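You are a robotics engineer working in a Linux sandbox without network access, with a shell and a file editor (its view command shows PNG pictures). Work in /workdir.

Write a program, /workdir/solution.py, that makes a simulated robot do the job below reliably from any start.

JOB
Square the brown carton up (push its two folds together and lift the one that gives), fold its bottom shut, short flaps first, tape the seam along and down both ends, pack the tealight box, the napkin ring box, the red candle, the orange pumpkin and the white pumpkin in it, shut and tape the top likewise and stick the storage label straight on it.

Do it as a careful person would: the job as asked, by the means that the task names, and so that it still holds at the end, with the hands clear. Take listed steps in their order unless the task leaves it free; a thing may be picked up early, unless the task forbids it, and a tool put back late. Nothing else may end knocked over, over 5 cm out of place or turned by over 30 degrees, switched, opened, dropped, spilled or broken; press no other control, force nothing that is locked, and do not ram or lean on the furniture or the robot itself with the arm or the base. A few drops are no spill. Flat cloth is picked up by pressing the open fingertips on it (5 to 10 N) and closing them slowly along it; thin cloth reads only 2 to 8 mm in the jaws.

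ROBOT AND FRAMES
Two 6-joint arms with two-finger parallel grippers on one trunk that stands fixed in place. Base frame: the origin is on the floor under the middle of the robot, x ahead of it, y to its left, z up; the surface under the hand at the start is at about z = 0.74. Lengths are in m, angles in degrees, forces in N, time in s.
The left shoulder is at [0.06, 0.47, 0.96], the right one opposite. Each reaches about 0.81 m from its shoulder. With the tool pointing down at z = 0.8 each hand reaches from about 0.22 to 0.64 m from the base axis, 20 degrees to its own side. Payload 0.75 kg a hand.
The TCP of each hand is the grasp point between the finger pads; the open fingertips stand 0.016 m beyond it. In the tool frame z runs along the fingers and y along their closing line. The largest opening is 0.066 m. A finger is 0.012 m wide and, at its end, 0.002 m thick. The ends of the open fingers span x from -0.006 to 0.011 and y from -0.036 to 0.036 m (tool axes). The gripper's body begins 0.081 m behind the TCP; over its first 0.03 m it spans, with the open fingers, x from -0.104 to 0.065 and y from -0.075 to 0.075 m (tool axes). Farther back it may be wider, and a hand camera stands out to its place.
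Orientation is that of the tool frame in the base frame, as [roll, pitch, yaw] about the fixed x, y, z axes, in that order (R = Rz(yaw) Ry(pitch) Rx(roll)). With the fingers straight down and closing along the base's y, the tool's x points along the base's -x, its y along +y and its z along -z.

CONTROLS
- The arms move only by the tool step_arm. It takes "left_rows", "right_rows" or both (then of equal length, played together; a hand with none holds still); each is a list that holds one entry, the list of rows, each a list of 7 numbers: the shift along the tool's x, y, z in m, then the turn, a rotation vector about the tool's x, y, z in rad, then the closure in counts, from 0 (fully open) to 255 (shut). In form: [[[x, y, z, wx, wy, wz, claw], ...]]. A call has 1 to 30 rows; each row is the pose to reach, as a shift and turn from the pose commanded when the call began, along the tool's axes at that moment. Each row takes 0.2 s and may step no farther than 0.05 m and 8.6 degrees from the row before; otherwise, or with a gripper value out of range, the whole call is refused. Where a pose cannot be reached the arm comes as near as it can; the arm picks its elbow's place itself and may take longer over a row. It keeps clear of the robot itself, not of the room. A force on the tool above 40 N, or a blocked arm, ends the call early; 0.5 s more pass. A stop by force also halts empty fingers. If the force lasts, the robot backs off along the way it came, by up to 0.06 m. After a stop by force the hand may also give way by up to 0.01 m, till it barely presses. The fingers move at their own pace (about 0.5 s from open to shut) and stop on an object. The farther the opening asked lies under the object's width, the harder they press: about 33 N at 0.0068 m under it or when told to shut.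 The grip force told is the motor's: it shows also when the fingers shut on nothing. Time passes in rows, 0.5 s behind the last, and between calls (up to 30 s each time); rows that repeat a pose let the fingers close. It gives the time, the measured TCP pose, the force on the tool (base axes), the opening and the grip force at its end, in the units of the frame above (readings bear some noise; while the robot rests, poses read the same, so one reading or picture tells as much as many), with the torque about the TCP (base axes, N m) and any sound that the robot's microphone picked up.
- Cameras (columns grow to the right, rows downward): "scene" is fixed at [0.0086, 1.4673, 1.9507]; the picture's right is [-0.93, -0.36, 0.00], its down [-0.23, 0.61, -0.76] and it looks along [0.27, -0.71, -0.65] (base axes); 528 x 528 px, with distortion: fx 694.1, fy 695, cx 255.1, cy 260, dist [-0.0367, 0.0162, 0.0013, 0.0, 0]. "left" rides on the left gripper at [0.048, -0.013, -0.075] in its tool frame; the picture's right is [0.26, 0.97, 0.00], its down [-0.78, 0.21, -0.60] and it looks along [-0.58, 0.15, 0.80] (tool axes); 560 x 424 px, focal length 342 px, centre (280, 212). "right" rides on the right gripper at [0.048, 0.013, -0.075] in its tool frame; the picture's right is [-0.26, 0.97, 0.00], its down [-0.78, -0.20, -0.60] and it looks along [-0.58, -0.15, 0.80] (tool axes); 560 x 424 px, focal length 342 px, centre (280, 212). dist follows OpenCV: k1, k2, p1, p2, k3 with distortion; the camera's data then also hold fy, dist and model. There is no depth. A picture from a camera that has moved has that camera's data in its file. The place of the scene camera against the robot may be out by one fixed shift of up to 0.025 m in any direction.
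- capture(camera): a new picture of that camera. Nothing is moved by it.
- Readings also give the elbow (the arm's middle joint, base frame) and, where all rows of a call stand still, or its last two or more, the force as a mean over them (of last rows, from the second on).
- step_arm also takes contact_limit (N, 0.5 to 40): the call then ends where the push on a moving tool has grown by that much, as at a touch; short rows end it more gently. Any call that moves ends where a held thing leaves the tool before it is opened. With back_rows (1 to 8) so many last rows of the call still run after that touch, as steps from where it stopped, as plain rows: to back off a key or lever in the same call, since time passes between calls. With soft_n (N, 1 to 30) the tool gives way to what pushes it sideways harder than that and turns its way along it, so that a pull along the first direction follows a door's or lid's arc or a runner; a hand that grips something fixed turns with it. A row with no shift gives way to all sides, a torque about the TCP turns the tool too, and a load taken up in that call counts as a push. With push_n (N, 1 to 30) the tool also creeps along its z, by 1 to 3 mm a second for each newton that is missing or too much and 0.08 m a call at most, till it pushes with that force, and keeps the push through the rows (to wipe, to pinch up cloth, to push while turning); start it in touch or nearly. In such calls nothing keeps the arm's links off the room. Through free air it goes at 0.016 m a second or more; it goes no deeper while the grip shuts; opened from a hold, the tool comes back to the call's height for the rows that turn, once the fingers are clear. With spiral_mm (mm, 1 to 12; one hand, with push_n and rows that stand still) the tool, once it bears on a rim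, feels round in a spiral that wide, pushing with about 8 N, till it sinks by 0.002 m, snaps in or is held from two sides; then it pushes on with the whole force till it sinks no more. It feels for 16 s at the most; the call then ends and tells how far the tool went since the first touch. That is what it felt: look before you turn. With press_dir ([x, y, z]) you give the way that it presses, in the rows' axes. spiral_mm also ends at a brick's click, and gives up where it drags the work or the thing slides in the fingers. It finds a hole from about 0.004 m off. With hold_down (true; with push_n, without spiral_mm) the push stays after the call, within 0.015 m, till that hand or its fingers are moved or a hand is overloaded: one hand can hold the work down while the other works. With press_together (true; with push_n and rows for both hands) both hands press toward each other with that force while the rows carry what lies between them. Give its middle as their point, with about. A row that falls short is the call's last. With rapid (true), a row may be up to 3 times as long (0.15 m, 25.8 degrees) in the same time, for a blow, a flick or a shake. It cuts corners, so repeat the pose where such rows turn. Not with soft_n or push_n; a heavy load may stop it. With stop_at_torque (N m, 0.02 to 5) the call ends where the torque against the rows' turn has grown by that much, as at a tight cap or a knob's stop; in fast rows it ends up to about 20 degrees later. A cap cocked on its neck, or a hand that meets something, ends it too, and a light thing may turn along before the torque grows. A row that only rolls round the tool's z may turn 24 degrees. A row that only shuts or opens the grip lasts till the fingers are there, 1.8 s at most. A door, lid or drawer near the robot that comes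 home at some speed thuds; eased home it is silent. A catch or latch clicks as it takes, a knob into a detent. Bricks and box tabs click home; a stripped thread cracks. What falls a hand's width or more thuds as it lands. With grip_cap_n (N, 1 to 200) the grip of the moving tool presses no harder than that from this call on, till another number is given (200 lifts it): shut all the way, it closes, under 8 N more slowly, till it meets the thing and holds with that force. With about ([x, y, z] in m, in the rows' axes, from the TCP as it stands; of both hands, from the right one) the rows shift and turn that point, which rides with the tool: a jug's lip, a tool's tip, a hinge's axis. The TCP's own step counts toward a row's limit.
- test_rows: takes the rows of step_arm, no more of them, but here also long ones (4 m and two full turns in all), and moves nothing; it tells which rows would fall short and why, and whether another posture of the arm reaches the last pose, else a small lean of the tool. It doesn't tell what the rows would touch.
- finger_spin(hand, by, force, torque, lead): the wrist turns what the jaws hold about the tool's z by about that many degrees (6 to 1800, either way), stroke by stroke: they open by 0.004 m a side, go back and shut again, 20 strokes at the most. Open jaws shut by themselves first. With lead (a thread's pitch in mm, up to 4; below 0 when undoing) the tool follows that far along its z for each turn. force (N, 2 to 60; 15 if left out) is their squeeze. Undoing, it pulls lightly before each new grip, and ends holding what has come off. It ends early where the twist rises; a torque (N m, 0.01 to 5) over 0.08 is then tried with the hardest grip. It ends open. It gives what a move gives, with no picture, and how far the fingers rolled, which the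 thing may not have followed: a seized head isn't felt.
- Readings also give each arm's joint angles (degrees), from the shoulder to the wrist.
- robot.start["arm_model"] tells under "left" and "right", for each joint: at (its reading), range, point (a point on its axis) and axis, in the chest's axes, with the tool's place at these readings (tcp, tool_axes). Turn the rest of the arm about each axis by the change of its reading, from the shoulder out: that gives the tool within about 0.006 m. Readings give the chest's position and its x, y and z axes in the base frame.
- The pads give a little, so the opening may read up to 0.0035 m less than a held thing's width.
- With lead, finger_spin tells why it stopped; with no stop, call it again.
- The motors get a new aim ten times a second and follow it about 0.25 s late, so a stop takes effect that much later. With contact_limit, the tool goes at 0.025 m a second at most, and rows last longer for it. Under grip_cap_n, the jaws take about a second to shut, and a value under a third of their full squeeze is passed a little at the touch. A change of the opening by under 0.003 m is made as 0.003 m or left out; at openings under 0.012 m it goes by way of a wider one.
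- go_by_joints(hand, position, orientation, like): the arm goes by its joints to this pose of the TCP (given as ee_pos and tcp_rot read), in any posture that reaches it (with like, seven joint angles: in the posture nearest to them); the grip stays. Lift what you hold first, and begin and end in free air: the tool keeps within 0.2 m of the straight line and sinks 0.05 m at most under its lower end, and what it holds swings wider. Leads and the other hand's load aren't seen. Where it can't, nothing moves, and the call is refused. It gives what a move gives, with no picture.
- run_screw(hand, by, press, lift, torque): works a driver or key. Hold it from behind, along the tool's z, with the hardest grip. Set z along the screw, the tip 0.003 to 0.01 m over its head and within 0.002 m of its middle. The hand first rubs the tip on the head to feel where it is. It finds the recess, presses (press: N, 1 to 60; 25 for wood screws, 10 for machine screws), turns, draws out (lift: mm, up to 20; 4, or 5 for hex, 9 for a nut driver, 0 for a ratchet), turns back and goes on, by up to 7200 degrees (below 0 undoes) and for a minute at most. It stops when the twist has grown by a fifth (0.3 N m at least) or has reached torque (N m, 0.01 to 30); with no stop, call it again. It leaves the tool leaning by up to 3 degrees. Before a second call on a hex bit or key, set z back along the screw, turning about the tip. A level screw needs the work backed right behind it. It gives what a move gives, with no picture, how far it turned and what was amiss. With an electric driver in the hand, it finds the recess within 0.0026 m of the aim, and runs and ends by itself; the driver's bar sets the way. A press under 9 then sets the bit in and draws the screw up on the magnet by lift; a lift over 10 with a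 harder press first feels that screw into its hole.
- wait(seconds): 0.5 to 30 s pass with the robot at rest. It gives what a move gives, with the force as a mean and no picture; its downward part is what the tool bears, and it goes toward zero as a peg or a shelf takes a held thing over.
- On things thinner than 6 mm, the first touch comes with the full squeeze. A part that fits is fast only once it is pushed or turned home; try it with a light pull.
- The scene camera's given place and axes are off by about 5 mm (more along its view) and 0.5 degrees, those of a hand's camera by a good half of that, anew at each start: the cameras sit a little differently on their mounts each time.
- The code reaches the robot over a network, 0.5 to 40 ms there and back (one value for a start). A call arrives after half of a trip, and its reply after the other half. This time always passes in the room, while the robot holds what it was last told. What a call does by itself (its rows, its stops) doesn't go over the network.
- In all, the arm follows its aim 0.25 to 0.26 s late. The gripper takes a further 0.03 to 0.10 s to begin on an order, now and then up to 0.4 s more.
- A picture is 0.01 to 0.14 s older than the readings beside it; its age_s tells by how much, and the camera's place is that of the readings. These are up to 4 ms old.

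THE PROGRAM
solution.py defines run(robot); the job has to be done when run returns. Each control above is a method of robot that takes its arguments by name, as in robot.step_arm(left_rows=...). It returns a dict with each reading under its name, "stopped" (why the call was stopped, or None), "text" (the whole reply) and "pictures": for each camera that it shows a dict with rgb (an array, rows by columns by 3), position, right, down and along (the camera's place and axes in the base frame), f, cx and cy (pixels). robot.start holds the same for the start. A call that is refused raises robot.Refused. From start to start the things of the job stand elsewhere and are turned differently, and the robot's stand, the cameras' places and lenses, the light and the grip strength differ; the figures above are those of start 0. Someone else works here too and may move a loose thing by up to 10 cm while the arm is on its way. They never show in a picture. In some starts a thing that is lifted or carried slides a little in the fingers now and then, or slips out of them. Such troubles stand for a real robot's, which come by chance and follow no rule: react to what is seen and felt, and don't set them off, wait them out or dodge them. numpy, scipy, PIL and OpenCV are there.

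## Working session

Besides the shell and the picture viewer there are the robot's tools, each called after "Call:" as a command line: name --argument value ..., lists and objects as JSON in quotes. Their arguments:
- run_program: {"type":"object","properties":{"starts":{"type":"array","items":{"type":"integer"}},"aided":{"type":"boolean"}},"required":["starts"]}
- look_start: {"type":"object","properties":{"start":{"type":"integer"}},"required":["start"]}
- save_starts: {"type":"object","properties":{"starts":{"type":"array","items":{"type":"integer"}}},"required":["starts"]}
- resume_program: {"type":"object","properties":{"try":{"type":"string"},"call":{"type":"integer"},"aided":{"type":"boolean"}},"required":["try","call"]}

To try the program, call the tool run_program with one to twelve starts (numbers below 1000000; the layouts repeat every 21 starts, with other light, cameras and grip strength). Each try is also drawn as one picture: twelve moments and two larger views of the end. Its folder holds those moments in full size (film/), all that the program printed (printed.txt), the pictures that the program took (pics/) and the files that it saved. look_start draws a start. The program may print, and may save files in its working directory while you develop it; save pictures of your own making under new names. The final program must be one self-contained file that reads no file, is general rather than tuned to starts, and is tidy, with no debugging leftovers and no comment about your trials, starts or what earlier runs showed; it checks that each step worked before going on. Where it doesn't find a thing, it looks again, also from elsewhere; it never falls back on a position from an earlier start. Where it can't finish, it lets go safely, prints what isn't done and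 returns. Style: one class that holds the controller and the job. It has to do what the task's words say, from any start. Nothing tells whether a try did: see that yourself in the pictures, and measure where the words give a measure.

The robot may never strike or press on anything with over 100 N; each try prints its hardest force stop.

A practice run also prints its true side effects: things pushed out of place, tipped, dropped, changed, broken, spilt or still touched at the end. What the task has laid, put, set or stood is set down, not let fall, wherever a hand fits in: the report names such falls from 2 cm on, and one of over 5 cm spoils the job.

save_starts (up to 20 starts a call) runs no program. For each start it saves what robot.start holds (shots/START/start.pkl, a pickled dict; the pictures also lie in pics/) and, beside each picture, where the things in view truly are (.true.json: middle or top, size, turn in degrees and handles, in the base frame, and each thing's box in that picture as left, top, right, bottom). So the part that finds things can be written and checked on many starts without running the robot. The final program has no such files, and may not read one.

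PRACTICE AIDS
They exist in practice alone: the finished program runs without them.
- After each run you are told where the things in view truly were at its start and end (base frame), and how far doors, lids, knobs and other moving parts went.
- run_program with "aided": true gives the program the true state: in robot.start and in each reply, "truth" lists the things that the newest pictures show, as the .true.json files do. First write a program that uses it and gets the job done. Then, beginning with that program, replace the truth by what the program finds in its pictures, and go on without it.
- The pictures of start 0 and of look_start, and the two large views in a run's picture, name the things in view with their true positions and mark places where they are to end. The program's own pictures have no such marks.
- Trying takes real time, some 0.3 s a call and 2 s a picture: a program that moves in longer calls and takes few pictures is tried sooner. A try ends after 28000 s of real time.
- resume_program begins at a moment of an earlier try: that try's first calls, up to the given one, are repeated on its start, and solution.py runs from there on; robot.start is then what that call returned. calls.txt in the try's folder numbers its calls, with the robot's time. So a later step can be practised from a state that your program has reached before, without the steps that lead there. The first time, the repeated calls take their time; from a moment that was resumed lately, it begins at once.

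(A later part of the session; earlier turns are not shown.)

```bash
cd /workdir; cat src/40_carton.py
```

```text
    # ---------------------------------------------------------------- the carton

    def see_carton(self, hands=HANDS, **doubts):
        """Look at the carton from several sides and bring its state up to date, also trying what a trouble may have made of it."""
        def best_of(states, bonus=0.0, **others):
            fits = [self.fit_carton(views, state, **{**doubts, **others}) for state in states]
            return max(fits, key=lambda fit: fit[1] + bonus * (fit is fits[0]))

        def moved(state, dx, dy, yaw):
            return altered(state, frame=pose(state.frame[:3, 3] + [dx, dy, 0], turn(Z, yaw) @ state.frame[:3, :3]))

        def seen_from(*bearings):
            return [self.view_of(hand, self.carton.frame[:3, 3] + 0.02 * Z, bearing, 50, 0.37) for hand, bearing in zip(hands, bearings)]

        states, shifts = [self.carton, *self.guesses], np.linspace(-0.09, 0.09, 5)
        views = seen_from(-35, 25)
        carton, quality = best_of(states[:1])
        if quality < GOOD_FIT or self.guesses:
            views += seen_from(40, -25)
            carton, quality = best_of(states, 0.02)
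        for yaw in (0, 18, -18):
            if quality < (FAIR_FIT if yaw else GOOD_FIT):
                carton, quality = best_of([carton, *[moved(*change, yaw) for change in itertools.product(states, shifts, shifts)]],
                                          0.04, shift=0.018, yaw=8)
        for flap in np.eye(4) if self.troubles and np.max(doubts.get("flaps", 5)) > 4 else ():
            carton = best_of([carton, *[altered(carton, upper=np.where(flap, angle, carton.upper)) for angle in range(0, 100, 15)]],
                             shift=0.002, yaw=0.5, flaps=1 + 5 * flap)[0]
        carton, quality = best_of([carton], shift=0.003, yaw=1)
        self.report_carton(carton, quality, views)
        if quality < (FAIR_FIT if carton.upper.min() < FLAP_SHUT else FAIR_SHUT_FIT):
            raise Unfinished("the carton is not as it should be")
        self.carton, self.guesses = carton, []
        return views

    def check_carton(self, *hands):
        """Make sure, from where the hands have got to, that the carton has not been moved meanwhile."""
        self.settle(*hands)
        views = [self.look(hand) for hand in hands]
        carton, quality = self.fit_carton(views, self.carton, 0.006, 1.5, 0, 2)
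        self.say("check", hands, "q%.2f" % quality, (carton.frame - self.carton.frame)[:3, 3].round(3) * 1e3)
        if self.troubles < 2 and (quality < 0.15 or gap(carton.frame, self.carton.frame)[0] > 0.012):
            raise Unfinished("the carton is not where it was")

    def lies(self):
        """Whether the carton lies on its side."""
        return self.carton.frame[2, 2] < 0.5

    def floor(self):
        """Frame on the table under the lower wall of the lying carton."""
        return self.carton.frame @ inverse(lying_carton(np.eye(4), self.carton.skew + 90).frame)

    @staticmethod
    def at_fold(floor, hand, point, lean=0):
        """Pose of a hand at a fold.

        The left bears on it with both fingertips; the right with one, while the other lies on top and sets its height.
        """
        rotation = turn(X, -24 - lean) @ aim(-Z, X) if hand == "left" else turn(X, 12 + lean) @ aim(-Z, Y)
        return floor @ at_tip(point, rotation, FOLD_TIP[hand])

    def plan_folds(self, floor):
        """Where along its folds the hands have most room to take the flat carton: that place, and their plans."""
        def reach_down(hand, along):
            return [self.at_fold(floor, hand, [along, FOLD[hand] - SIDE[hand] * 0.011, height]) for height in (0.1, 0)]

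        found = []
        for along in (0, 0.02, -0.02, 0.04, -0.04):
            plans = {hand: self.best(hand, reach_down, [(hand, along * share)], self.room("table", "carton"), FOLD_JAWS[hand])
                     for hand, share in zip(HANDS, (0.4, 1))}
            if all(plans.values()):
                found.append((min(0.008, *[plan.room for plan in plans.values()]) - abs(along) / 20, plans))
        return max(found, key=lambda entry: entry[0], default=(-1, None))

    def make_room(self):
        """Slide the flat carton a little if there is no room for the fingers beside its folds."""
        floor = self.floor()
        if self.plan_folds(floor)[0] > 0.001:
            return
        outline = block_points([-0.142, FOLD["right"], 0.01], [0.142, FOLD["left"], 0.01], 0.02)
        best = (-np.inf, None)
        for dx, dy, yaw in itertools.product((0, -0.03, 0.03), np.arange(-0.06, 0.061, 0.02), (0, -12, 12)):
            moved = floor @ pose([dx, dy - 0.085, 0], turn(Z, yaw)) @ pose([0, 0.085, 0])
            effort = (np.hypot(dx, dy) + abs(yaw) / 300) / 25
            if (0.008 - effort > best[0] and apply(moved, -0.085 * Y)[0] > self.table_edge + 0.1
                    and clearance(apply(moved, outline), self.room("table", "carton")) > 0.004):
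                best = max(best, (self.plan_folds(moved)[0] - effort, moved), key=lambda entry: entry[0])
        if best[0] > self.plan_folds(floor)[0]:
            self.slide_carton(*[frame @ pose([0, -0.085, 0.012]) for frame in (floor, best[1])])
            self.see_carton(skew=0, flaps=0)

    def slide_carton(self, start, end):
        """Press on the flat carton with both hands, to either side of a frame on its top, and slide that frame to another."""
        def slide(hand, lean):
            spot = -0.14 * SIDE[hand] * Y
            jaws = unit(np.cross(apply(inverse(start), SHOULDER[hand]) - spot, Z))
            touch = at_tip(spot, turn(jaws, -lean) @ aim(-Z, jaws))
            return [pose(0.07 * Z) @ start @ touch, start @ touch, end @ touch, pose(0.07 * Z) @ end @ touch]

        paths = {}
        for hand in HANDS:
            self.arms[hand].point, self.arms[hand].claw = TIP * Z, OPEN
            paths[hand] = self.begin(hand, slide, [(hand, lean) for lean in (10, 25, 40, 55)], self.room("table", "carton")).path
        self.check_carton(*HANDS)
        for hand in HANDS:
            self.move(0.04, **{hand: paths[hand][1]})
            self.press(**{hand: -5 * Z})
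            self.st("bear")
        self.guesses = [altered(self.carton, frame=end @ inverse(start) @ self.carton.frame)]
        drags = {hand: 5 * (0.3 * unit((path[2] - path[1])[:3, 3] + 0.01 * Z) - Z) for hand, path in paths.items()}
        for stage, share in ((1, 1), (2, 1), (2, 0), (3, 0)):
            self.move(0.04, pushes={hand: share * drags[hand] for hand in HANDS}, **{hand: [paths[hand][stage]] * 2 for hand in HANDS})
            self.st("slide")
        self.carton = self.guesses.pop()

    def square_up(self):
        """Push the folds together and lift the right one, then lead that one on past square, so that the walls stay square."""
        self.see_carton(skew=3 + 5 * bool(self.guesses), flaps=0)
        opened = self.carton.skew + 90
        if opened > 70:
            return
        if opened < 8:
            self.make_room()
        floor = self.floor()
        plans = self.plan_folds(floor)[1]
        if not plans:
            raise Unfinished("the carton's folds are out of reach")
        level, inset = {hand: 0.003 for hand in HANDS}, 0.0
        inward = np.interp(floor[1, 3], [0.02, 0.16, 0.22, 0.35], [0.03, 0.17, 0.17, 0.3])

        def place(hand, y, z, lean=0):
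            return self.at_fold(floor, hand, [plans[hand].option[1], y + SIDE[hand] * inset, level[hand] + z], lean)

        def beside(out, left, right):
            fold = -0.12 * Y - turn(X, -opened * (opened > 8)) @ [0, 0.17, 0]
            return {"left": place("left", FOLD["left"] + out, left), "right": place("right", fold[1] - out, fold[2] + right)}

        def squeeze(force, down=0.0):
            return {hand: SIDE[hand] * force * floor[:3, 1] - down * (hand == "left") * Z for hand in HANDS}

        def slack():
            meant, found = (np.subtract(*[apply(tool(hand), FOLD_TIP[hand]) for hand in HANDS]) for tool in (self.goal, self.tool))
            return np.linalg.norm(meant @ floor[:3, 1:3]) - np.linalg.norm(found @ floor[:3, 1:3])

        def bent(opening, tilt=0):
            corner = -np.interp(opening + tilt, [42, 104], [0.12, 0.12 + inward]) * Y
            left = corner + turn(X, tilt) @ [0, 0.24, 0] + np.interp(opening, [42, 55], [0, 0.005]) * Z
            right = corner - turn(X, tilt - opening) @ [0, 0.171, 0] + 0.001 * Z
            return {"left": place("left", *left[1:], max(tilt / 3, opening - tilt - 62)),
                    "right": place("right", *right[1:], np.interp(opening, [0, 42, 55, 75], [0, 7, 7, 18]))}

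        def bend(force, *stations):
            self.move(0.05, pushes=squeeze(force, np.interp(stations[-1][0], [20, 42, 55], [6, 3, 0])),
                      **{hand: [bent(*station)[hand] for station in stations] for hand in HANDS})
            self.st(f"bend {slack() * 1e3:.0f}")
            if not -0.014 < slack() < 0.02:
                raise Unfinished("the carton's fold " + ("slips from the fingers" if slack() > 0 else "does not give"))

        def lead(force, *openings):
            self.move(0.05, pushes={"right": -force * Z}, right=[pose(-0.004 * Z) @ bent(opening)["right"] for opening in openings])
            self.st(f"lead {openings[-1]}")

        for hand in HANDS:
            self.arms[hand].point, self.arms[hand].claw = FOLD_TIP[hand], closure(FOLD_JAWS[hand])
            self.travel(hand, plans[hand].posture)
        self.check_carton(*HANDS)
        self.guesses = [lying_carton(floor @ pose(-np.interp(angle, [10, 40], [0, inward]) * Y), angle) for angle in range(2, 90, 14)]
        self.move(0.08, exact=True, **beside(0.011, 0.014, 0.017))
        feeling = HANDS if opened < 8 else ["left"]
        if not self.feel(-Z, 0.04, *feeling):
            raise Unfinished("the fingers do not find the table")
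        level.update({hand: self.tip(hand)[2] - floor[2, 3] for hand in feeling})
        self.say("level", level); self.st("felt")
        self.move(0.02, **beside(0.011, 0.002, 0.003))
        self.move(0.02, **beside(0.0, 0.002, 0.003))
        for _ in range(2):
            self.move(0.01, pushes=squeeze(4, 5), **beside(0.0, 0.0, 0.003))
            inset += slack() / 2
            self.st(f"pinch {inset * 1e3:.1f}")
        if inset > 0.014:
            raise Unfinished("the fingers miss the carton's folds")
        for force, opening in ((4, 9), (8, 9), (12, 9), (12, 13), (9, 20), (6, 30), (4, 42)):
            if opening > opened:
                bend(force, [opening], [opening])
        bend(3, [max(55, opened)], (max(62, opened), 10), (75, 16))
        bend(2, (90, 14), (108, 11))
        self.press(right=-8 * Z)
        self.st("pressed")
        self.move(0.03, pushes={"left": 0 * Z}, left=self.shifted("left", floor[:3, :3] @ [0, 0.02, 0.005]))
        self.st("left off")
        self.move(left=self.shifted("left", floor[:3, :3] @ [0, 0.12, 0.06]))
        lead(7, 110)
        lead(4, 120, 129)
        self.pause(7)
        lead(2, 120, 110, 97)
        lead(0, 88)
        self.move(right=self.shifted("right", floor[:3, :3] @ [0, -0.08, 0.04]))
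        self.claw(1, right=OPEN)
        self.carton = lying_carton(floor @ pose(-inward * Y), 88)
        self.see_carton(skew=8, flaps=0)
        if abs(self.carton.skew) > 20:
            raise Unfinished("the carton does not stay square")

    def awkwardness(self, foot, *works):
        """How badly the carton stands on a place for clearing things and for the hands' reach, above all at some kinds of work."""
        beyond = [(np.linalg.norm(apply(foot, wrists) - SHOULDER[hand], axis=1).max() - reach) * (weight if kind in works else 0.1)
                  for kind, (hand, wrists, reach, weight) in FAR_WRISTS.items()]
        free = clearance(apply(foot, FOOTPRINT), self.room("table", "carton"))
        beyond += [1.5 * (0.045 - free), 0.1 * (free < 0.003), max(self.table_edge + 0.115, 0.35) - foot[0, 3]]
        if works == ("taping",) and self.packed and self.weak_grip:
            beyond += [0.6 * (0.21 - apply(foot, LOW_RAIL)[0]),
                       0.08 - clearance(apply(foot, [LOW_ROLL]), self.room("table", "carton", GUN), 0.08)]
        yaw = np.degrees(np.arctan2(foot[1, 0], foot[0, 0]))
        return np.linalg.norm([*np.maximum(beyond, 0), (yaw - 35) / 1000, *(WORK_PLACE - foot[:2, 3]) / 30])

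    def work_place(self, *works):
        """The best place on the table for the carton to stand on."""
        def foot(place):
            return pose([*place[:2], TABLE], turn(Z, place[2]))

        best = np.array([*WORK_PLACE, 35])
        for step in (5, 3, 2, 1, 0.5):
            around = best + np.array(list(itertools.product((0, -step, step), repeat=3))) * [0.01, 0.01, 2]
            best = min(around, key=lambda place: self.awkwardness(foot(place), *works))
        self.say("work place", *best, self.awkwardness(foot(best), *works), "".join(w[0] for w in works))
        return foot(best)

    def arrange(self, *works):
        """Move the standing carton if there is a clearly better place for some kinds of work."""
        height = self.carton.frame[2, 3] - TABLE
        place = self.work_place(*works)
        gain = self.awkwardness(pose(-height * Z) @ self.carton.frame, *works) - self.awkwardness(place, *works)
        self.say("gain", works[0], gain)
        if gain > (0.008 if self.troubles else 0.03):
            if self.arms["right"].holds == GUN:
                self.return_gun()
            if self.packed and self.carton.upper.min() > 35:
                self.steer_carton(place @ pose(height * Z))
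            elif not self.carry_carton([place @ pose(height * Z, turn(Z, yaw)) for yaw in (0, -4, -8)],
                                       (0, -0.025, -0.045), height + 0.012, -0.003):
                return
            self.see_carton(skew=1, flaps=3)

    def steer_carton(self, end):
        """Push the shut carton to a pose with the open jaws astride two opposite corners, taking new hold on a long turn."""
        def way(stop):
            return [blend(start, stop, share) for share in np.linspace(0, 1, 3 + int(gap(start, stop)[1] / 20))]

        def straddle(stop, corner, lean, slant, jaws):
            out = unit([*corner, 0])
            across = np.cross(Z, out)
            touch = at_tip([*corner * HALF, TOP - 0.038] - (0.016 if slant else 0.02) * out,
                           turn(turn(Z, slant) @ across, lean) @ aim(-Z, jaws * across))
            off = pose(0.045 * out + 0.03 * Z) @ touch
            return [start @ off, *[frame @ touch for frame in way(stop)], stop @ off]

        def choices(stop, corner):
            return [(hand, straddle, list(itertools.product([stop], [-SIDE[hand] * corner], (25, 40), (0, -45, 45), (1, -1))),
                     self.room("carton")) for hand in HANDS]

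        pivot = max([[max(self.table_edge + 0.115, 0.38), y, end[2, 3]] for y in (0, 0.025, -0.025, 0.05)],
                    key=lambda point: clearance(np.array([point]), self.room("table", "carton"), 0.18))
        for _ in range(5):
            start = self.carton.frame
            yaw = np.degrees(rotvec(end[:3, :3] @ start[:3, :3].T)[2])
            stops = [end, *[pose(pivot, turn(Z, share * yaw) @ start[:3, :3]) for share in np.linspace(1, 0.1, 13)]]
            left_corners = [corner for corner in corners((-1, -1), (1, 1)) if start[1, :2] @ (corner * HALF) > 0.05]
            choice = next((choice for choice in itertools.product(stops, left_corners)
                           if all(self.can(*ways) for ways in choices(*choice))), None)
            if not choice:
                break
            self.clamp_and_lead(choices(*choice), way(choice[0]))
            if choice[0] is end:
                return
            self.see_carton(skew=0.5, flaps=0, yaw=6)
        raise Unfinished("the hands cannot turn the carton")

    def carry_carton(self, ends, asides=(0.02, 0.035, 0.05, 0.005), height=0.195, room=-0.012):
        """Clamp the carton by its end walls and set it down in that one of some poses which leaves the hands most room.

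        Tells whether there is room at all. The fingertips meet the walls nearly end on, for only their pads grip card.
        """
        start = self.carton.frame
        higher = pose(max(0, TABLE + 0.088 - start[2, 3]) * Z)

        def way(end):
            lifted, over = [pose((TABLE + height - frame[2, 3]) * Z) @ frame for frame in (start, end)]
            return [start, lifted, blend(lifted, over, 0.5), over, pose(0.012 * Z) @ end, pose(-0.001 * Z) @ end]

        def clamp(hand, end, aside, roll, lean):
            wall = inverse(start) @ higher @ wall_frame(self.carton, 2 + int(SIDE[hand]))
            touch = wall @ at_tip([CARD / 2, SIDE[hand] * aside, 0], turn(X, roll) @ turn(Y, lean) @ aim(-X, Y))
            return [start @ touch @ pose(-0.02 * Z), *[frame @ touch for frame in way(end)], end @ touch @ pose(-0.02 * Z)]

        def choices(hand, end, aside):
            return hand, clamp, list(itertools.product([hand], [end], [aside], range(-180, 180, 15), (9, -5))), self.room("carton")

        best = (room,)
        for rank, choice in enumerate(itertools.product(ends, asides)):
            if best[0] < 0.006 - rank / 8000:
                plans = [self.best(*choices(hand, *choice)) for hand in HANDS]
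                best = max(best, (min(plan.room if plan else -1 for plan in plans) - rank / 8000, *choice), key=lambda entry: entry[0])
        if len(best) > 1:
            self.clamp_and_lead([choices(hand, *best[1:]) for hand in HANDS], [best[1]])
        return len(best) > 1

    def clamp_and_lead(self, choices, places):
        """Squeeze the carton between the hands and lead it along their paths, by way of some places on the table."""
        def squeeze(stage, force):
            return {hand: SIDE[hand] * force * unit(spans[stage]) for hand in HANDS}

        paths = {}
        for hand, ways in zip(HANDS, choices):
            self.arms[hand].point, self.arms[hand].claw = TIP * Z, OPEN
            paths[hand] = self.begin(*ways).path
        spans = [apply(left, TIP * Z) - apply(right, TIP * Z) for left, right in zip(*paths.values())]
        self.check_carton(*HANDS)
        self.move(0.04, **{hand: paths[hand][1] for hand in HANDS})
        self.guesses = [altered(self.carton, frame=place) for place in places]
        self.press(**squeeze(1, 5.5))
        for stage in range(2, len(spans) - 1):
            self.st("carry")
            if not -0.015 < np.linalg.norm(self.tip("left") - self.tip("right")) - np.linalg.norm(spans[stage]) < 0.03:
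                raise Unfinished("the carton is not between the hands")
            self.move(0.06, 30, pushes=squeeze(stage, 5.5), **{hand: paths[hand][stage] for hand in HANDS})
        self.carton, self.guesses = self.guesses[-1], []
        self.press(**squeeze(-2, 0))
        self.move(0.05, **{hand: paths[hand][-1] for hand in HANDS})
        self.st("down")

    def stand_up(self):
        """Stand the lying carton at the work place with its bottom up."""
        if self.troubles:
            self.see_carton(skew=8, flaps=0)
        place = self.work_place("folding", "taping") @ pose((CREASE[0] + FLAP) * Z)
        if self.lies() and not self.carry_carton([place @ pose(rotation=turn(Z, yaw)) for yaw in (0, -3, -6, -9)]):
            raise Unfinished("the hands have no room to stand the carton up")

    def lay_down(self):
        """Lay the carton on its side again, so that the left hand can take it by a flap."""
        self.see_carton(skew=1, flaps=0)
        if self.lies():
            return
        self.arrange("folding")
        place, things = self.work_place(*FAR_WRISTS), self.room("table", "carton")
        outline = block_points([-0.07, -END, -CREASE[0] - FLAP], [-0.07, END, TOP], 0.02)
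        ends = [pose([max(self.table_edge + 0.045, 0.3) + x, place[1, 3] + y, TABLE + HALF[0] + CARD / 2], turn(Z, yaw) @ turn(Y, -90))
                for x, y, yaw in itertools.product((0, 0.03), (0, 0.03, -0.03, 0.06), (16, 22, 28))]
        if not self.carry_carton([end for end in ends if clearance(apply(end, outline), things) > 0.008
                                  and self.can(*self.ways_upright(pose(0.012 * X) @ end, place))]):
            raise Unfinished("the hands have no room to lay the carton down")

    def ways_upright(self, start, place):
        """The choices for taking the lying carton by its uppermost flap and setting it on a place."""
        flap = flap_frame(carton_at(np.eye(4), self.carton.skew), 0, 0, -1)
        end = place @ pose(TOP * Z, turn(Y, 180))
        over = end @ pose([-0.04, 0, -0.06])
        frames = [start, pose(0.03 * Z) @ blend(start, over, 0.25), over, end @ pose([-0.004, 0, -0.008]), end]

        def pinch(along, slant, jaws):
            grip = flap @ at_tip([0, -along, FLAP - 0.022], turn(X, slant) @ aim(-Z, jaws * X))
            return [start @ grip @ pose(-0.05 * Z), *[frame @ grip for frame in frames], end @ grip @ pose(-0.05 * Z)]

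        spots = [(0, 30), (0.03, 33), (0.06, 33), (0.035, 42)]
        return "left", pinch, [(*spot, jaws) for spot in spots for jaws in (-1, 1)], self.room("carton")

    def set_upright(self):
        """Set the lying carton on its taped bottom."""
        self.see_carton(skew=0, flaps=0)
        if not self.lies():
            return
        place = self.work_place(*FAR_WRISTS)
        path = self.begin(*self.ways_upright(self.carton.frame, place)).path
        self.check_carton("left")
        self.guesses = [carton_at(place @ pose(TOP * Z), lower=(90, 90, 90, 90))]
        self.move(0.06, exact=True, left=path[1])
        self.claw(6, 22, left=SHUT)
        self.st("pinched")
        if self.arms["left"].width < 0.001:
            raise Unfinished("the fingers miss the carton's flap")
        for tool in path[2:-1]:
            self.move(0.06, 30, left=tool)
            self.st("upright")
        self.settle("left")
        self.carton = self.guesses.pop()
        self.claw(3, 200, left=OPEN)
        self.move(left=path[-1])
        self.see_carton(skew=1)

    def fold_short_flaps(self):
        """Fold both short flaps at once, well past level, so that they stay nearly shut."""
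        self.see_carton(skew=6)
        self.arrange("folding", "taping")
        square = carton_at(self.carton.frame @ pose(rotation=turn(Z, self.carton.skew / 2)))
        first = self.carton.upper[1::2].min()
        angles = [first - 12, *np.linspace(first, 121, 7)]

        def flap(hand, angle):
            return flap_frame(square, 2 + int(SIDE[hand]), angle)

        def fold(hand, flattest):
            path = [at_tip(apply(flap(hand, angle), [np.interp(angle, [60, 110], [0.003, 0.0055]), 0, np.interp(angle, [60, 133], [0.06, 0.045])]),
                           flap(hand, 0)[:3, :3] @ turn(Y, np.interp(angle, [95 - flattest, 60, 90, 133], [flattest, 35, 30, 22])) @ aim(-Z, -Y))
                    for angle in angles]
            return [path[0] @ pose(-0.015 * Z), *path, pose(0.1 * Z) @ path[-1] @ pose(rotation=turn(Y, -15))]

        paths = {}
        for hand in HANDS:
            self.arms[hand].point, self.arms[hand].claw = TIP * Z, OPEN
            paths[hand] = self.begin(hand, fold, [(hand, flattest) for flattest in (82, 76, 70, 64)]).path
        self.check_carton(*HANDS)
        self.move(0.08, exact=True, **{hand: paths[hand][1] for hand in HANDS})
        for stage, angle in enumerate(angles[1:], 2):
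            self.move(0.045, pushes={hand: -min((angle - first) / 9, 4) * flap(hand, angle)[:3, 0] for hand in HANDS},
                      **{hand: paths[hand][stage] for hand in HANDS})
            self.st(f"short {angle:.0f}")
        self.pause(9)
        self.move(0.08, pushes={hand: 0 * Z for hand in HANDS}, **{hand: paths[hand][-1] for hand in HANDS})
        self.carton = carton_at(square.frame, 0, (0, 78, 0, 78), self.carton.lower)
        self.see_carton(flaps=(3, 10, 3, 10))
        if self.carton.upper[1::2].min() < 65:
            raise Unfinished("the short flaps do not stay down")

    def fold_long_flaps(self):
        """Hold the short flaps down with one hand and fold the long ones over them by pressing on their corners."""
        if self.troubles:
            self.see_carton(skew=1)
            self.arrange("folding", "taping")
        carton = self.carton

        def wedge(lean):
            return [carton.frame @ at_tip([x, 0, CREASE[1] + z], turn(X, lean) @ turn(Y, tilt) @ aim(-Z, Y))
                    for x, z, tilt in ((-0.03, 0.125, -35), (0.002, 0.06, -18), (0.002, 0.03, -12), (0.002, -0.015, -10))]

        def on_corner(hand, side, skew, angle, above=0.0):
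            end, aside = -SIDE[hand], -0.002 * side
            corner = apply(inverse(carton.frame) @ flap_frame(carton, side, angle), FLAP * Z) + [aside, 0.118 * end, above + 0.002]
            return carton.frame @ at_tip(corner, turn(Z, skew) @ turn(X, 18 * end) @ aim(-end * Y, -end * Z), FINGER_BACK * [1, end, 1])

        def press(hand, side, skew):
            first = carton.upper[side]
            path = [on_corner(hand, side, skew, *stage) for stage in ((first, 0.04), (first,), (60,), (89,), (70,), (55,), (55, 0.035))]
            return [*path, path[-1] @ pose(-0.07 * Z)]

        def prepare(hand, side):
            self.arms[hand].claw, self.arms[hand].point = 250, FINGER_BACK * [1, -SIDE[hand], 1]
            plans[hand] = self.begin(hand, press, [(hand, side, skew) for skew in (0, -15, 15, -30, 30)], self.room("carton"), 0)
            self.move(0.08, exact=True, **{hand: on_corner(*plans[hand].option, carton.upper[side], 0.008)})

        def fold(hand, *angles):
            side = plans[hand].option[1]
            for angle in [angle for angle in angles if angle > carton.upper[side] - 8]:
                short = (self.tool(hand) - self.goal(hand))[2, 3]
                force = np.clip(200 * short - self.arms[hand].push[2], 4, 9) + 3 * (angle > 85) if angle > 30 else 5
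                self.move(0.035, pushes={hand: -force * Z}, **{hand: on_corner(*plans[hand].option, angle)})
                carton.upper[side] = angle
                self.st(f"long {angle} {force:.1f}")

        def leave(hand):
            self.move(0.06, pushes={hand: 0 * Z}, **{hand: plans[hand].path[-4:-2]})
            self.move(**{hand: plans[hand].path[-2:]})

        leans, plans = [(lean,) for lean in (0, 4, -4)], {}
        second = "right" if self.best("right", wedge, leans, ()) else "left"
        first = OTHER[second]
        self.arms[second].point, self.arms[second].claw = TIP * Z, OPEN
        hold = self.begin(second, wedge, leans).path
        self.check_carton(second)
        prepare(first, 0)
        self.move(0.08, exact=True, **{second: hold[1:3]})
        self.move(0.04, **{second: hold[3]})
        fold(first, 0, 15, 30, 45)
        self.claw(**{second: closure(0.036)})
        self.move(0.08, **{second: hold[2::-1]})
        fold(first, 56, 67, 78, 89)
        prepare(second, 2)
        fold(second, 0, 15, 30, 36)
        leave(first)
        fold(second, 45, 56, 67, 78, 89)
        self.pause(14)
        leave(second)
        for arm in self.arms.values():
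            arm.point, arm.claw = TIP * Z, OPEN
        carton.upper[:] = 52, 88, 52, 88
        self.see_carton(skew=1, flaps=(10, 2, 10, 2))
        if self.carton.upper[::2].min() < 35:
            raise Unfinished("the long flaps do not stay folded")
```

```bash
cd /workdir; cat src/50_tape.py
```

```text
    # ---------------------------------------------------------------- taping

    @staticmethod
    def gun_lift(place, grip, last, swivel, first):
        """Tool poses that take the gun off the table, rolled on edge first so that its weight cannot twist it in the pads."""
        edge = pose([ROLLER[0], -0.04, -0.029])
        rolled = [place @ edge @ pose(rotation=turn(Z, yaw) @ turn(X, roll)) @ inverse(edge) @ grip
                  for yaw, roll in np.linspace((0, first), (swivel, last), 4)]
        return [*rolled, pose(0.16 * Z) @ rolled[-1]]

    def at_roller(self, y, z, lean=0, pitch=0):
        """Pose of the right hand from which the gun hangs with its roller at a place in the plane of the seam."""
        rotation = turn(Y, pitch) @ turn(X, -lean) @ np.column_stack([-Z, -Y, -X])
        return self.carton.frame @ at_tip([0, y, z], rotation, ROLLER) @ inverse(self.arms["right"].grip)

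    def hang_gun(self, grip):
        """Note how the gun sits in the right hand."""
        arm = self.arms["right"]
        arm.grip, arm.load, arm.point = grip, (GUN_MASS, apply(grip, GUN_MIDDLE)), apply(grip, ROLLER)

    def fetch_gun(self):
        """Take the gun by its handle, with the fingers slid right up to the roll, where its weight twists it least."""
        arm = self.arms["right"]

        def lift(*turns):
            return self.gun_lift(place, GUN_GRIP, *turns)[1:]

        def take(last, swivel, first):
            grip = self.things[GUN] @ pose(rotation=turn(X, first)) @ GUN_GRIP
            short, beyond = (pose(far * self.things[GUN][:3, 0]) @ grip for far in (-0.011, 0.007))
            return [short @ pose(-0.07 * Z), short, beyond, *self.gun_lift(self.things[GUN], GUN_GRIP, last, swivel, first)[1:]]

        arm.claw, arm.point = OPEN, TIP * Z
        plan = self.come_to("right", GUN, lambda: self.begin("right", take, GUN_TURNS, self.room(GUN)))
        self.move(0.06, exact=True, right=plan.path[1])
        self.claw(3, 200, right=closure(0.027))
        self.move(0.03, right=plan.path[2])
        place = self.things[GUN]
        if self.gun_place is None:
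            self.gun_place = place
        self.grasp("right", GUN, 200)
        self.gun_out = True
        self.weak_grip |= self.reply["right_finger_force"] < WEAK_GRIP
        self.hang_gun(inverse(GUN_GRIP))
        turns = [turns for turns in GUN_TURNS if turns[2] == plan.option[2]]
        self.move(0.06, 30, right=self.plan("right", lift, turns, self.room("table"), arm.width, onward=True).path)
        self.report_gun()

    def return_gun(self):
        """Lay the gun where it was first taken from."""
        arm = self.arms["right"]

        def lay(*turns):
            down = self.gun_lift(pose(0.001 * Z) @ self.gun_place, inverse(arm.grip), *turns)[::-1]
            back = pose(-0.008 * self.gun_place[:3, 0]) @ down[-1]
            return [*down, back, back @ pose(-0.07 * Z)]

        path = self.begin("right", lay, GUN_TURNS, self.room("table"), arm.width).path
        self.move(0.08, exact=True, right=blend(*path[:2], 0.9))
        self.report_gun()
        self.move(0.04, 30, right=path[1:-2])
        self.release("right", 0.03)
        self.move(0.05, right=path[-2])
        arm.claw = OPEN
        self.move(right=path[-1])
        self.tidy_gun()

    def tidy_gun(self):
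        """See to it that the gun lies in its place, right side up."""
        cramped = []
        for tried in range(9):
            self.locate("right", GUN)
            gun = self.things[GUN]
            far, turned = gap(gun @ pose(GUN_MIDDLE), self.gun_place @ pose(GUN_MIDDLE))
            self.say("gun back", far, turned, self.things[GUN][2, :3].round(1))
            if far < 0.02 + 0.002 * tried and turned < 12 + 1.5 * tried:
                self.gun_out = False
                return
            for arm in self.arms.values():
                arm.claw, arm.point = OPEN, TIP * Z
            overturned = gun[2, 2] < -0.7
            if not (self.flip_gun() if overturned else self.steer_gun("right")):
                cramped += [apply(gun, GUN_HUB)] * int(far < 0.2 or tried > 5)
                if not ((overturned and self.steer_gun("right", cramped)) or self.steer_gun("left", cramped)):
                    self.drag_gun(cramped)
                self.rest("left")
        raise Unfinished("the tape gun is not back in its place")

    def gun_slides(self, yaws, shunned=()):
        """The free ways along the table that bring the stray gun toward its place and off some spots, each as a list of motions.

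        From the left half of the table it has to go round behind the carton.
        """
        gun, solids = self.things[GUN], self.room(GUN, "table")
        body, hub = surface(thing_solids(GUN, gun)), pose(apply(gun, GUN_HUB))
        near = min(clearance(body, solids), 0.012) - 0.002
        homes, behind = apply(self.gun_place, [0 * X, GUN_HUB]), np.array([*self.carton.frame[:2, 3], hub[2, 3]]) + 0.17 * X

        def left_over(motion):
            handle, roll = apply(motion @ gun, [0 * X, GUN_HUB])
            detour = np.linalg.norm([roll - behind, behind - homes[1], roll - homes[1]], axis=1) @ [2, 2, -2] * (roll[1] > behind[1])
            return (np.linalg.norm([handle, roll] - homes, axis=1) @ [0.7, 1] + detour
                    - (1.5 if shunned else 0.3) * clearance(handle[None], solids, 0.12) + 10 * max(0, self.table_edge + 0.07 - roll[0])
                    + 4 * sum(max(0, 0.1 - np.linalg.norm(roll - spot)) for spot in shunned))

        def way(shift, yaw, shares):
            return [pose(share * shifts[shift]) @ hub @ pose(rotation=turn(Z, share * yaw)) @ inverse(hub) for share in shares]

        shifts = [(homes[1] - hub[:3, 3]) * [1, 1, 0], *[far * turn(Z, bearing) @ X for far in (0.04, 0.1, 0.18) for bearing in range(0, 360, 20)]]
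        ways = {}
        for shift, yaw in sorted(itertools.product(range(len(shifts)), yaws), key=lambda choice: left_over(*way(*choice, [1]))):
            if len(ways) < 60 and not any(shift == other and abs(yaw - taken) < 1.5 * len(ways) for other, taken in ways):
                motions = way(shift, yaw, np.linspace(0, 1, 11))
                if all(clearance(apply(motion, body), solids) > near for motion in motions[::-1]):
                    ways[shift, yaw] = motions
        return list(ways.values())

    def pinch_gun(self, hand, path_of, options, tilts=(0,)):
        """Pinch the stray gun's handle from above, if there is room for that and for one of some paths on; gives the plan."""
        def grip_of(tilt, jaws, pitch):
            across = unit(np.cross(self.things[GUN][:3, 0], Z))
            spot = np.maximum(apply(self.things[GUN], 0.01 * X), [-1, -1, TABLE + 0.025 + abs(tilt) / 5000])
            return at_tip(spot, turn(np.cross(Z, across), tilt) @ turn(across, pitch) @ aim(-Z, jaws * across), PINCH)

        def pinch(stance, *option):
            path = path_of(grip_of(*stance), *option)
            return [path[0] @ pose(-0.07 * Z), *path, path[-1] @ pose(-0.07 * Z)]

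        stances = [stance for stance in itertools.product(tilts, (1, -1), (0, 25, -25, 45, -45))
                   if clearance(apply(grip_of(*stance), HAND_POINTS), thing_solids(GUN, self.things[GUN])) > 0.012
                   and any(self.margin(hand, q, self.room(GUN), 0.05) > 0.007 for q in self.postures(hand, grip_of(*stance)))]
        choices = hand, pinch, [(stance, *option) for option in options for stance in stances[:10]], self.room(GUN), 0.05
        found = self.best(*choices)
        if found is None or found.room < 0.007:
            return None
        self.rest(OTHER[hand])
        found = self.come_to(hand, GUN, lambda: self.begin(*choices))
        self.claw(**{hand: closure(0.05)})
        self.move(0.05, exact=True, **{hand: found.path[1]})
        self.claw(6, 18, **{hand: SHUT})
        if not 0.017 < self.arms[hand].width < 0.036:
            raise Unfinished("the fingers miss the tape gun's handle")
        return found

    def steer_gun(self, hand, shunned=()):
        """Slide the stray gun toward its place by its handle, and tip it over there if it stands on edge; tell whether there was room."""
        def steer(grip, way):
            gun = way[-1] @ self.things[GUN]
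            foot = pose([*apply(gun, np.subtract(GUN_HUB, 0.024 * Z))[:2], TABLE])
            tilts = [foot @ pose(rotation=turn(np.cross(gun[:3, 2], Z), tilt)) @ inverse(foot) @ way[-1] for tilt in (22, 44)]
            return [motion @ grip for motion in way + tilts * int(abs(gun[2, 2]) < 0.5)]

        ways = [(way,) for way in self.gun_slides(range(-200, 201, 5), shunned)]
        plan = self.pinch_gun(hand, steer, ways) or self.pinch_gun(hand, steer, ways, (22, -22))
        if plan:
            self.move(0.07, 35, **{hand: [*plan.path[2:-1], plan.path[-2]]})
            self.things[GUN] = self.resting(GUN, plan.path[-2] @ inverse(plan.path[1]) @ self.things[GUN])
            self.claw(3, 200, **{hand: closure(0.05)})
            self.move(**{hand: plan.path[-1]})
        return bool(plan)

    def drag_gun(self, shunned):
        """Press on the stray gun's roll with the hand that reaches it, and drag it toward its place."""
        gun, solids, ways = self.things[GUN], self.room(GUN, "table"), self.gun_slides([0], shunned)[:30]
        hub, flat = apply(gun, GUN_HUB), abs(gun[2, 2]) > 0.7
        hub[2] = hub[2] + 0.024 if flat else apply(gun, ROLL)[:, 2].max()

        def drag(hand, motion, lean, jaws):
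            across = unit(np.cross(SHOULDER[hand] - hub, Z))
            start = at_tip(hub, turn(across, -lean) @ aim(-Z, turn(Z, jaws) @ across))
            return [pose(0.05 * Z) @ start, start, motion @ start, pose(0.05 * Z) @ motion @ start]

        stances = [*itertools.product((10, 30, 50), (0, 180)), *itertools.product([0], (45, -45, 90, -90, 135, -135))]
        options = {hand: [(hand, way[-1], *stance) for way in ways for stance in stances] for hand in HANDS}
        solids.append(block(gun, [-0.047, -0.01, -0.014], [0.04, 0.01, 0.014]))
        hand = "right" if self.can("right", drag, options["right"], solids) else "left"
        self.rest(OTHER[hand])
        self.arms[hand].claw = closure(0.05 if flat else 0.02)
        path = self.begin(hand, drag, options[hand], solids).path
        self.move(0.04, **{hand: path[1]})
        pull = 4 * unit((path[2] - path[1])[:3, 3] + 0.01 * Z) - 8 * Z
        for stage, push in ((1, -8 * Z), (1, pull), (2, pull), (2, pull), (2, 0 * Z), (3, 0 * Z)):
            self.move(0.05, pushes={hand: push}, **{hand: [path[stage]] * 2})
        self.things[GUN] = path[2] @ inverse(path[1]) @ gun

    def flip_gun(self):
        """Lift the overturned gun so that it dangles, turn it round, set its head down and draw it flat; tell whether there was room."""
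        def lay(place, jaws, length):
            return [place @ at_tip([0.29 - (length + 0.05) * np.sin(angle), 0, max(length * np.cos(angle) - 0.029, 0.002)],
                                   turn(Y, 25 * angle - 45) @ aim(-Z, jaws * Y), PINCH) for angle in np.linspace(0, 1.5, 8)]

        def flip(grip, place, sense):
            ahead = unit(self.things[GUN][:3, 0] * [1, 1, 0])
            up = [pose(0.25 * (1 - np.cos(angle)) * ahead + 0.275 * np.sin(angle) * Z) @ grip for angle in (0, 0.45, 0.9, 1.4)]
            down = lay(place, np.sign(grip[:3, 1] @ np.cross(ahead, Z)), 0.285)
            swing = rotvec(down[0][:3, :3] @ grip[:3, :3].T)
            swing -= (sense * swing[2] < 0) * 2 * np.pi * unit(swing)
            over = [at_tip(apply(up[-1], PINCH) * (1 - share) + apply(down[0], PINCH) * share + 0.02 * Z,
                           turn(swing, np.degrees(share)) @ grip[:3, :3], PINCH) for share in np.linspace(0, 1, 6)]
            return [*up, *over, down[0], *lay(place, np.sign(down[0][:3, 1] @ place[:3, 1]), 0.25)]

        places = [pose(-aside * Y) @ self.gun_place @ pose(rotation=turn(Z, yaw)) for aside in (0, 0.12) for yaw in (0, -35, -70, 35)]
        plan = self.pinch_gun("right", flip, [(place, sense) for place in places for sense in (1, -1) if clearance(
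            surface(thing_solids(GUN, place @ pose(0.06 * X))), self.room(GUN, "table")) > 0.025])
        if plan:
            path, place = plan.path, plan.option[1]
            self.move(0.08, pushes={"right": 9.81 * GUN_MASS * Z}, right=path[2:5])
            self.move(0.08, 35, right=path[5:12])
            self.feel(-Z, 0.06, "right")
            length = apply(self.tool("right"), PINCH)[2] - TABLE + 0.003
            self.move(0.07, pushes={"right": 0 * Z}, right=lay(place, np.sign(path[-1][:3, 1] @ place[:3, 1]), length))
            self.things[GUN] = place
            self.claw(3, 200, right=closure(0.05))
            self.move(right=path[-1])
        return bool(plan)

    def measure_gun(self):
        """Show the gun to the left camera, to learn just how it hangs in the right hand; tell whether it hangs well."""
        self.rest("right")
        tool, grip = self.tool("right"), self.arms["right"].grip
        views = [self.view_of("left", apply(tool @ grip, 0.1 * X), bearing, 15, 0.33) for bearing in (-25, 15)]
        fits = []
        for twist in (0, 12, -12, 24, 36, 48, 60):
            fits.append(self.fit_thing(GUN, views, tool @ pose(rotation=turn(Y, -twist)) @ grip, (0.006, 0.002, 0.005, 0.03, 0.07, 0.02)))
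            frame, quality = max(fits, key=lambda fit: fit[1])
            if quality > GOOD_FIT:
                break
        self.report_gun(frame, quality, views)
        if quality > 0.15:
            self.hang_gun(inverse(self.tool("right")) @ frame)
        return quality > 0.25 and np.less(gap(frame @ GUN_GRIP, tool), (0.015, 10)).all()

    def ready_gun(self):
        """Have the gun hang well in the right hand, putting it down and taking it anew if it does not."""
        for _ in range(3):
            if not self.arms["right"].holds:
                self.fetch_gun()
            if self.measure_gun():
                return
            self.return_gun()
        raise Unfinished("the tape gun does not hang as it should")

    def see_seam(self):
        """Look at the carton with the left camera; its long flaps spring up till they are taped."""
        self.see_carton(("left", "left"), skew=0.5, flaps=(5, 1, 5, 1) if self.bare[3:-3].any() and not self.taped else 0)

    def tape_seam(self):
        """Lay the tape up one end, along the seam and down the other end, while the left hand holds the flaps shut.

        At the ends the gun lies as flat as there is room for, since a press across it would pry it from the pads.
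        """
        self.arrange("taping")
        self.ready_gun()
        self.see_seam()
        box = self.carton.frame
        over, beside = TOP + ROLLER_RADIUS + 0.01, END + ROLLER_RADIUS
        lowest = [0.016] if self.weak_grip and self.packed and not self.passes else [0.018, 0.006]

        def up(flattest):
            leans = -np.minimum(np.interp(box[2, 3] + END_SPOTS - TABLE, [0.06, 0.095], [58, 76]), flattest)
            return [self.at_roller(-beside - 0.04, 0.06, leans[0]), self.at_roller(-beside - 0.012, END_SPOTS[0], leans[0]),
                    *[self.at_roller(-beside, z, lean) for z, lean in zip(END_SPOTS, leans)],
                    self.at_roller(-beside - 0.012, over, leans[-1]), self.at_roller(-beside, over)]

        def roll(low, rise, pitch):
            return [*first, self.at_roller(0, over - 0.01), self.at_roller(SEAM[1], over), self.at_roller(beside + 0.015, over, 25),
                    self.at_roller(beside + 0.012, TOP, low + rise, pitch),
                    self.at_roller(beside, 0.043, low + 0.8 * rise, pitch), *[self.at_roller(beside, z, low, pitch) for z in lowest]]

        def bear(x, y, bearing, lean):
            return [box @ at_tip([x, y, TOP + z], turn(Z, bearing) @ turn(Y, lean) @ aim(-Z, -Y)) for z in (0.072 if x == 0 else 0.03, 0.005)]

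        def straddle(bearing, lean):
            return [*bear(0, 0.06, 90, lean), bear(0.06, 0.05, bearing, 55)[0]]

        def hold(path):
            self.move(exact=True, left=path[0])
            self.move(0.03, left=path[1])
            self.press(left=-10 * Z)
            self.st("hold")
            if abs(self.tip("left")[2] - box[2, 3] - TOP - 0.004) > 0.008:
                raise Unfinished("the flaps do not close under the left hand")

        solids = self.room("carton", "table")
        leans = [(low, rise, pitch) for low, rise, pitch in itertools.product((90, 85, 80, 75, 70, 65, 60, 52, 44), (15, 0), (0, 15))
                 if low + rise <= (90 if self.weak_grip else 80)]
        first = self.plan("right", up, [(76,), (65,), (55,), (45,), (35,), (0,)], solids, 0.022).path
        path = self.begin("right", roll, leans, solids, 0.022).path
        self.arms["left"].claw, self.arms["left"].point = OPEN, TIP * Z
        astride = self.begin("left", straddle, list(itertools.product((30, 45, 60), (40, 30, 50)))).path
        self.check_carton("left")
        hold(astride)
        if self.bare[:4].any():
            self.move(0.06, exact=True, right=path[1])
            taken = self.stamp(path[2], box[:3, 1], 4.5)
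            for tool in path[3 + taken:6]:
                self.stamp(tool, box[:3, 1], 5)
        self.move(0.05, 30, right=path[6:8])
        self.lay_tape(SEAM[0], -0.01)
        if self.bare[7:].any():
            swept = sum([self.arm_solids("right", q) for q in self.follow("right", self.arms["right"].goal, path[8:])[::3]], [])
            self.move(0.06, pushes={"left": 0 * Z}, left=self.shifted("left", 0.025 * Z))
            self.arms["left"].claw = closure(0.03)
            stances = list(itertools.product([0.06], (0.05, 0.08), (45, 30, 15, 60), (50, 60)))
            hold(self.plan("left", bear, stances, swept, 0.03, onward=True).path)
            self.lay_tape(-0.01, SEAM[1])
        self.move(0.05, pushes={"right": 0 * Z}, right=[path[9] if self.bare[7:].any() else self.shifted("right", 0.02 * Z)] * 2)
        if self.bare[-4:].any():
            self.move(0.05, 30, right=path[10:12])
            for tool, hardest in zip(path[12:], (3.5, 3.5, 2.5)):
                self.stamp(tool, -box[:3, 1], hardest)
            clear = [self.shifted("right", far * box[:3, 1]) for far in (0, 0.004, 0.008, 0.012)]
            self.move(0.04, right=[tool for tool in clear if self.postures("right", tool, 0.01)])
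        self.move(0.06, pushes={"left": 0 * Z}, left=self.shifted("left", 0.05 * Z))
        self.arms["left"].claw, self.carton.upper[:], self.taped = OPEN, 90, True
        self.st("off", "")
        self.draw_in_gun()
        self.report_gun()

    def tape_shade(self, view, spot, facing):
        """How much yellower than the card beside it a spot of the seam shows in a view; not a number where it does not show."""
        box, shades = self.carton.frame, []
        for across in ((-0.015, -0.008, 0.008, 0.015), (-0.05, -0.038, 0.038, 0.05)):
            points = apply(box, [spot + x * X + far * np.cross(X, facing) for x in across for far in (-0.003, 0, 0.003)])
            pixels = project(view, points)[0].T[::-1]
            shown = ndimage.map_coordinates(view.clear, pixels, order=0) & (unit(view.frame[:3, 3] - points) @ box[:3, :3] @ facing > 0.3)
            green, blue = (ndimage.map_coordinates(view.rgb[..., k] + 6.0, pixels[:, shown], order=1) for k in (1, 2))
            shades.append(np.median(np.log(green / blue)) if shown.sum() > 3 else np.nan)
        return shades[0] - shades[1]

    def bare_spots(self):
        """Look along the seam and at both ends; tell for each spot of the tape's way whether it is bare."""
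        views = self.see_carton(skew=0.5, flaps=(3, 0, 3, 0))
        for bearings in ((0, 55), (30, 30)):
            for hand, bearing in zip(HANDS, bearings):
                views.append(self.view_of(hand, apply(self.carton.frame, [0, -SIDE[hand] * END, 0.04]), bearing, 42, 0.27))
            shades = np.array([[self.tape_shade(view, *spot) for spot in TAPE_SPOTS] for view in views])
            for row in shades: self.say("tape", " ".join("  ." if np.isnan(x) else "%3d" % (100 * x) for x in row))
            faces = np.split(np.nan_to_num(shades).max(0), (3, -3))
            covered = np.concatenate([face > max(0.15, 0.4 * face.max()) for face in faces])
            if covered.all():
                break
        return ~covered

    def check_tape(self):
        """See that the flaps stay shut and that the tape runs along the seam and down both ends.

        The gun presses best on the first end, so if only the packed carton's last end is bare, its ends are to change places.
        """
        self.bare, self.taped, self.passes = self.bare_spots(), False, self.passes + 1
        self.weak_grip |= self.bare[-1]
        if self.carton.upper.min() < FLAP_SHUT or self.bare[1:-1].any() or (self.bare.any() and self.passes < 3):
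            if self.packed and self.bare.any() and not self.bare[:-4].any():
                self.carton.frame, self.bare = self.carton.frame @ pose(rotation=turn(Z, 180)), self.bare[::-1]
            raise Unfinished("the tape does not cover the seam and both ends")
        self.bare[:], self.passes = True, 0

    def draw_in_gun(self):
        """Tuck the gun in with wrist and elbow, where there is room for that, so that the sagging shoulder can raise it."""
        arm = self.arms["right"]
        if not self.stalls("right", arm.goal):
            return
        self.rest("left")
        bearing, reach, _, *wrist = np.degrees(arm.goal)

        def tucked(bearing, reach, bend):
            return np.radians([bearing, reach, bend, 85, -102, np.clip(reach + bend - 258, -168, -120)])

        def easiest(free, reach):
            choices = []
            for bend in range(20, 90, 3):
                q = tucked(free, reach, bend)
                if choices and self.margin("right", q, self.room(), arm.width) < 0.022:
                    break
                strain = max(weight_torques("right", q, arm.load)[1], MOST_LIFT - 0.3 + 0.1 * (bend == 20))
                choices.append((strain + (abs(free - bearing) + 3 * bend) / 1000, free, bend))
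            return min(choices)

        free = min(easiest(free, reach + 2) for free in np.linspace(bearing - 30, -10, 9))[1]
        self.swing(right=[np.radians([bearing, reach, 20, *wrist]), tucked(bearing - 30, reach, 20), tucked(free, reach, 20)])
        reach = np.degrees(arm.read[1])
        bend = easiest(free, reach)[2]
        self.say("tuck", bearing, reach, free, bend, easiest(free, reach)[0])
        self.swing(right=[*[tucked(free, reach - rise, bend + rise) for rise in range(8)], tucked(free, 15, bend + 45)])

    def stamp(self, tool, inward, hardest):
        """Press the tape onto a spot of an end wall, harder and harder till the jaws give or it is heard to take; tell whether it is."""
        arm = self.arms["right"]
        self.heard, width = "", arm.width
        self.move(0.04, 30, right=pose(-self.roller_miss(0.03)[2] * Z) @ tool)
        for force in np.arange(2.0, hardest + 0.1, 0.5):
            if "rip" in self.heard or arm.width > width + 0.001:
                break
            self.press(right=force * inward)
            self.report_gun(tag=force)
        self.press(right=0 * inward)
        return "rip" in self.heard

    def roller_miss(self, most):
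        """How far the roller is from where it is meant to be, in the carton's axes."""
        miss = (self.tip("right") - apply(self.goal("right"), self.arms["right"].point)) @ self.carton.frame[:3, :3]
        if np.linalg.norm(miss) > most:
            raise Unfinished("the roller runs off its way")
        return miss

    def set_roller(self, y):
        """Set the roller lightly on the seam; the touch teaches just how low it hangs in the hand."""
        arm = self.arms["right"]
        if arm.push.any():
            self.move(0.05, pushes={"right": 0 * Z}, right=[self.shifted("right", 0.008 * Z)] * 2)
        self.move(0.05, exact=True, right=self.at_roller(y, TOP + ROLLER_RADIUS + 0.01))
        self.move(0.02, pushes={"right": -3.7 * Z}, right=[self.at_roller(y, TOP + ROLLER_RADIUS)] * 3)
        self.report_gun(tag="set")
        tool = self.tool("right")
        self.hang_gun(inverse(tool) @ pose(-(0.001 + self.roller_miss(0.02)[2]) * Z) @ tool @ arm.grip)

    def lay_tape(self, start, end):
        """Roll the tape on along a stretch of the seam, and again harder unless it was heard coming off the roll all the way."""
        for harder in (1, 1.25):
            self.heard = ""
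            if harder > 1 or not self.arms["right"].push.any():
                self.set_roller(start)
            if self.roll_along(start, end, harder * TOP_PRESS) < 0.045:
                return
        raise Unfinished("no tape comes off the roll")

    def roll_along(self, start, end, press):
        """Roll along the seam, pulling as hard as the roller drags; gives the longest bare stretch without a sound of tape."""
        rips, pull = [start], 0.5
        for y in [*np.arange(start, end, 0.006), *[end] * 3]:
            self.move(0.04, pushes={"right": self.carton.frame[:3, :3] @ [0, pull, -press]},
                      right=[self.at_roller(y, TOP + ROLLER_RADIUS)] * 2)
            if abs(y) > 0.1: self.report_gun(tag=round(pull, 1))
            ahead = self.roller_miss(0.025)[1]
            pull = np.clip(pull - 100 * ahead, 0, 2)
            if "rip" in self.heard:
                rips.append(y + ahead)
            self.heard = ""
            if y + ahead > end - 0.0015 or rips[-1] > SEAM[1] - 0.015:
                break
        self.say("rips", (np.sort(rips) * 1e3).round())
        covered = [spot[1] for (spot, _), bare in zip(TAPE_SPOTS, self.bare) if not bare]
        return np.diff(np.sort(np.clip([*rips, *covered, end], start, end))).max()
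```

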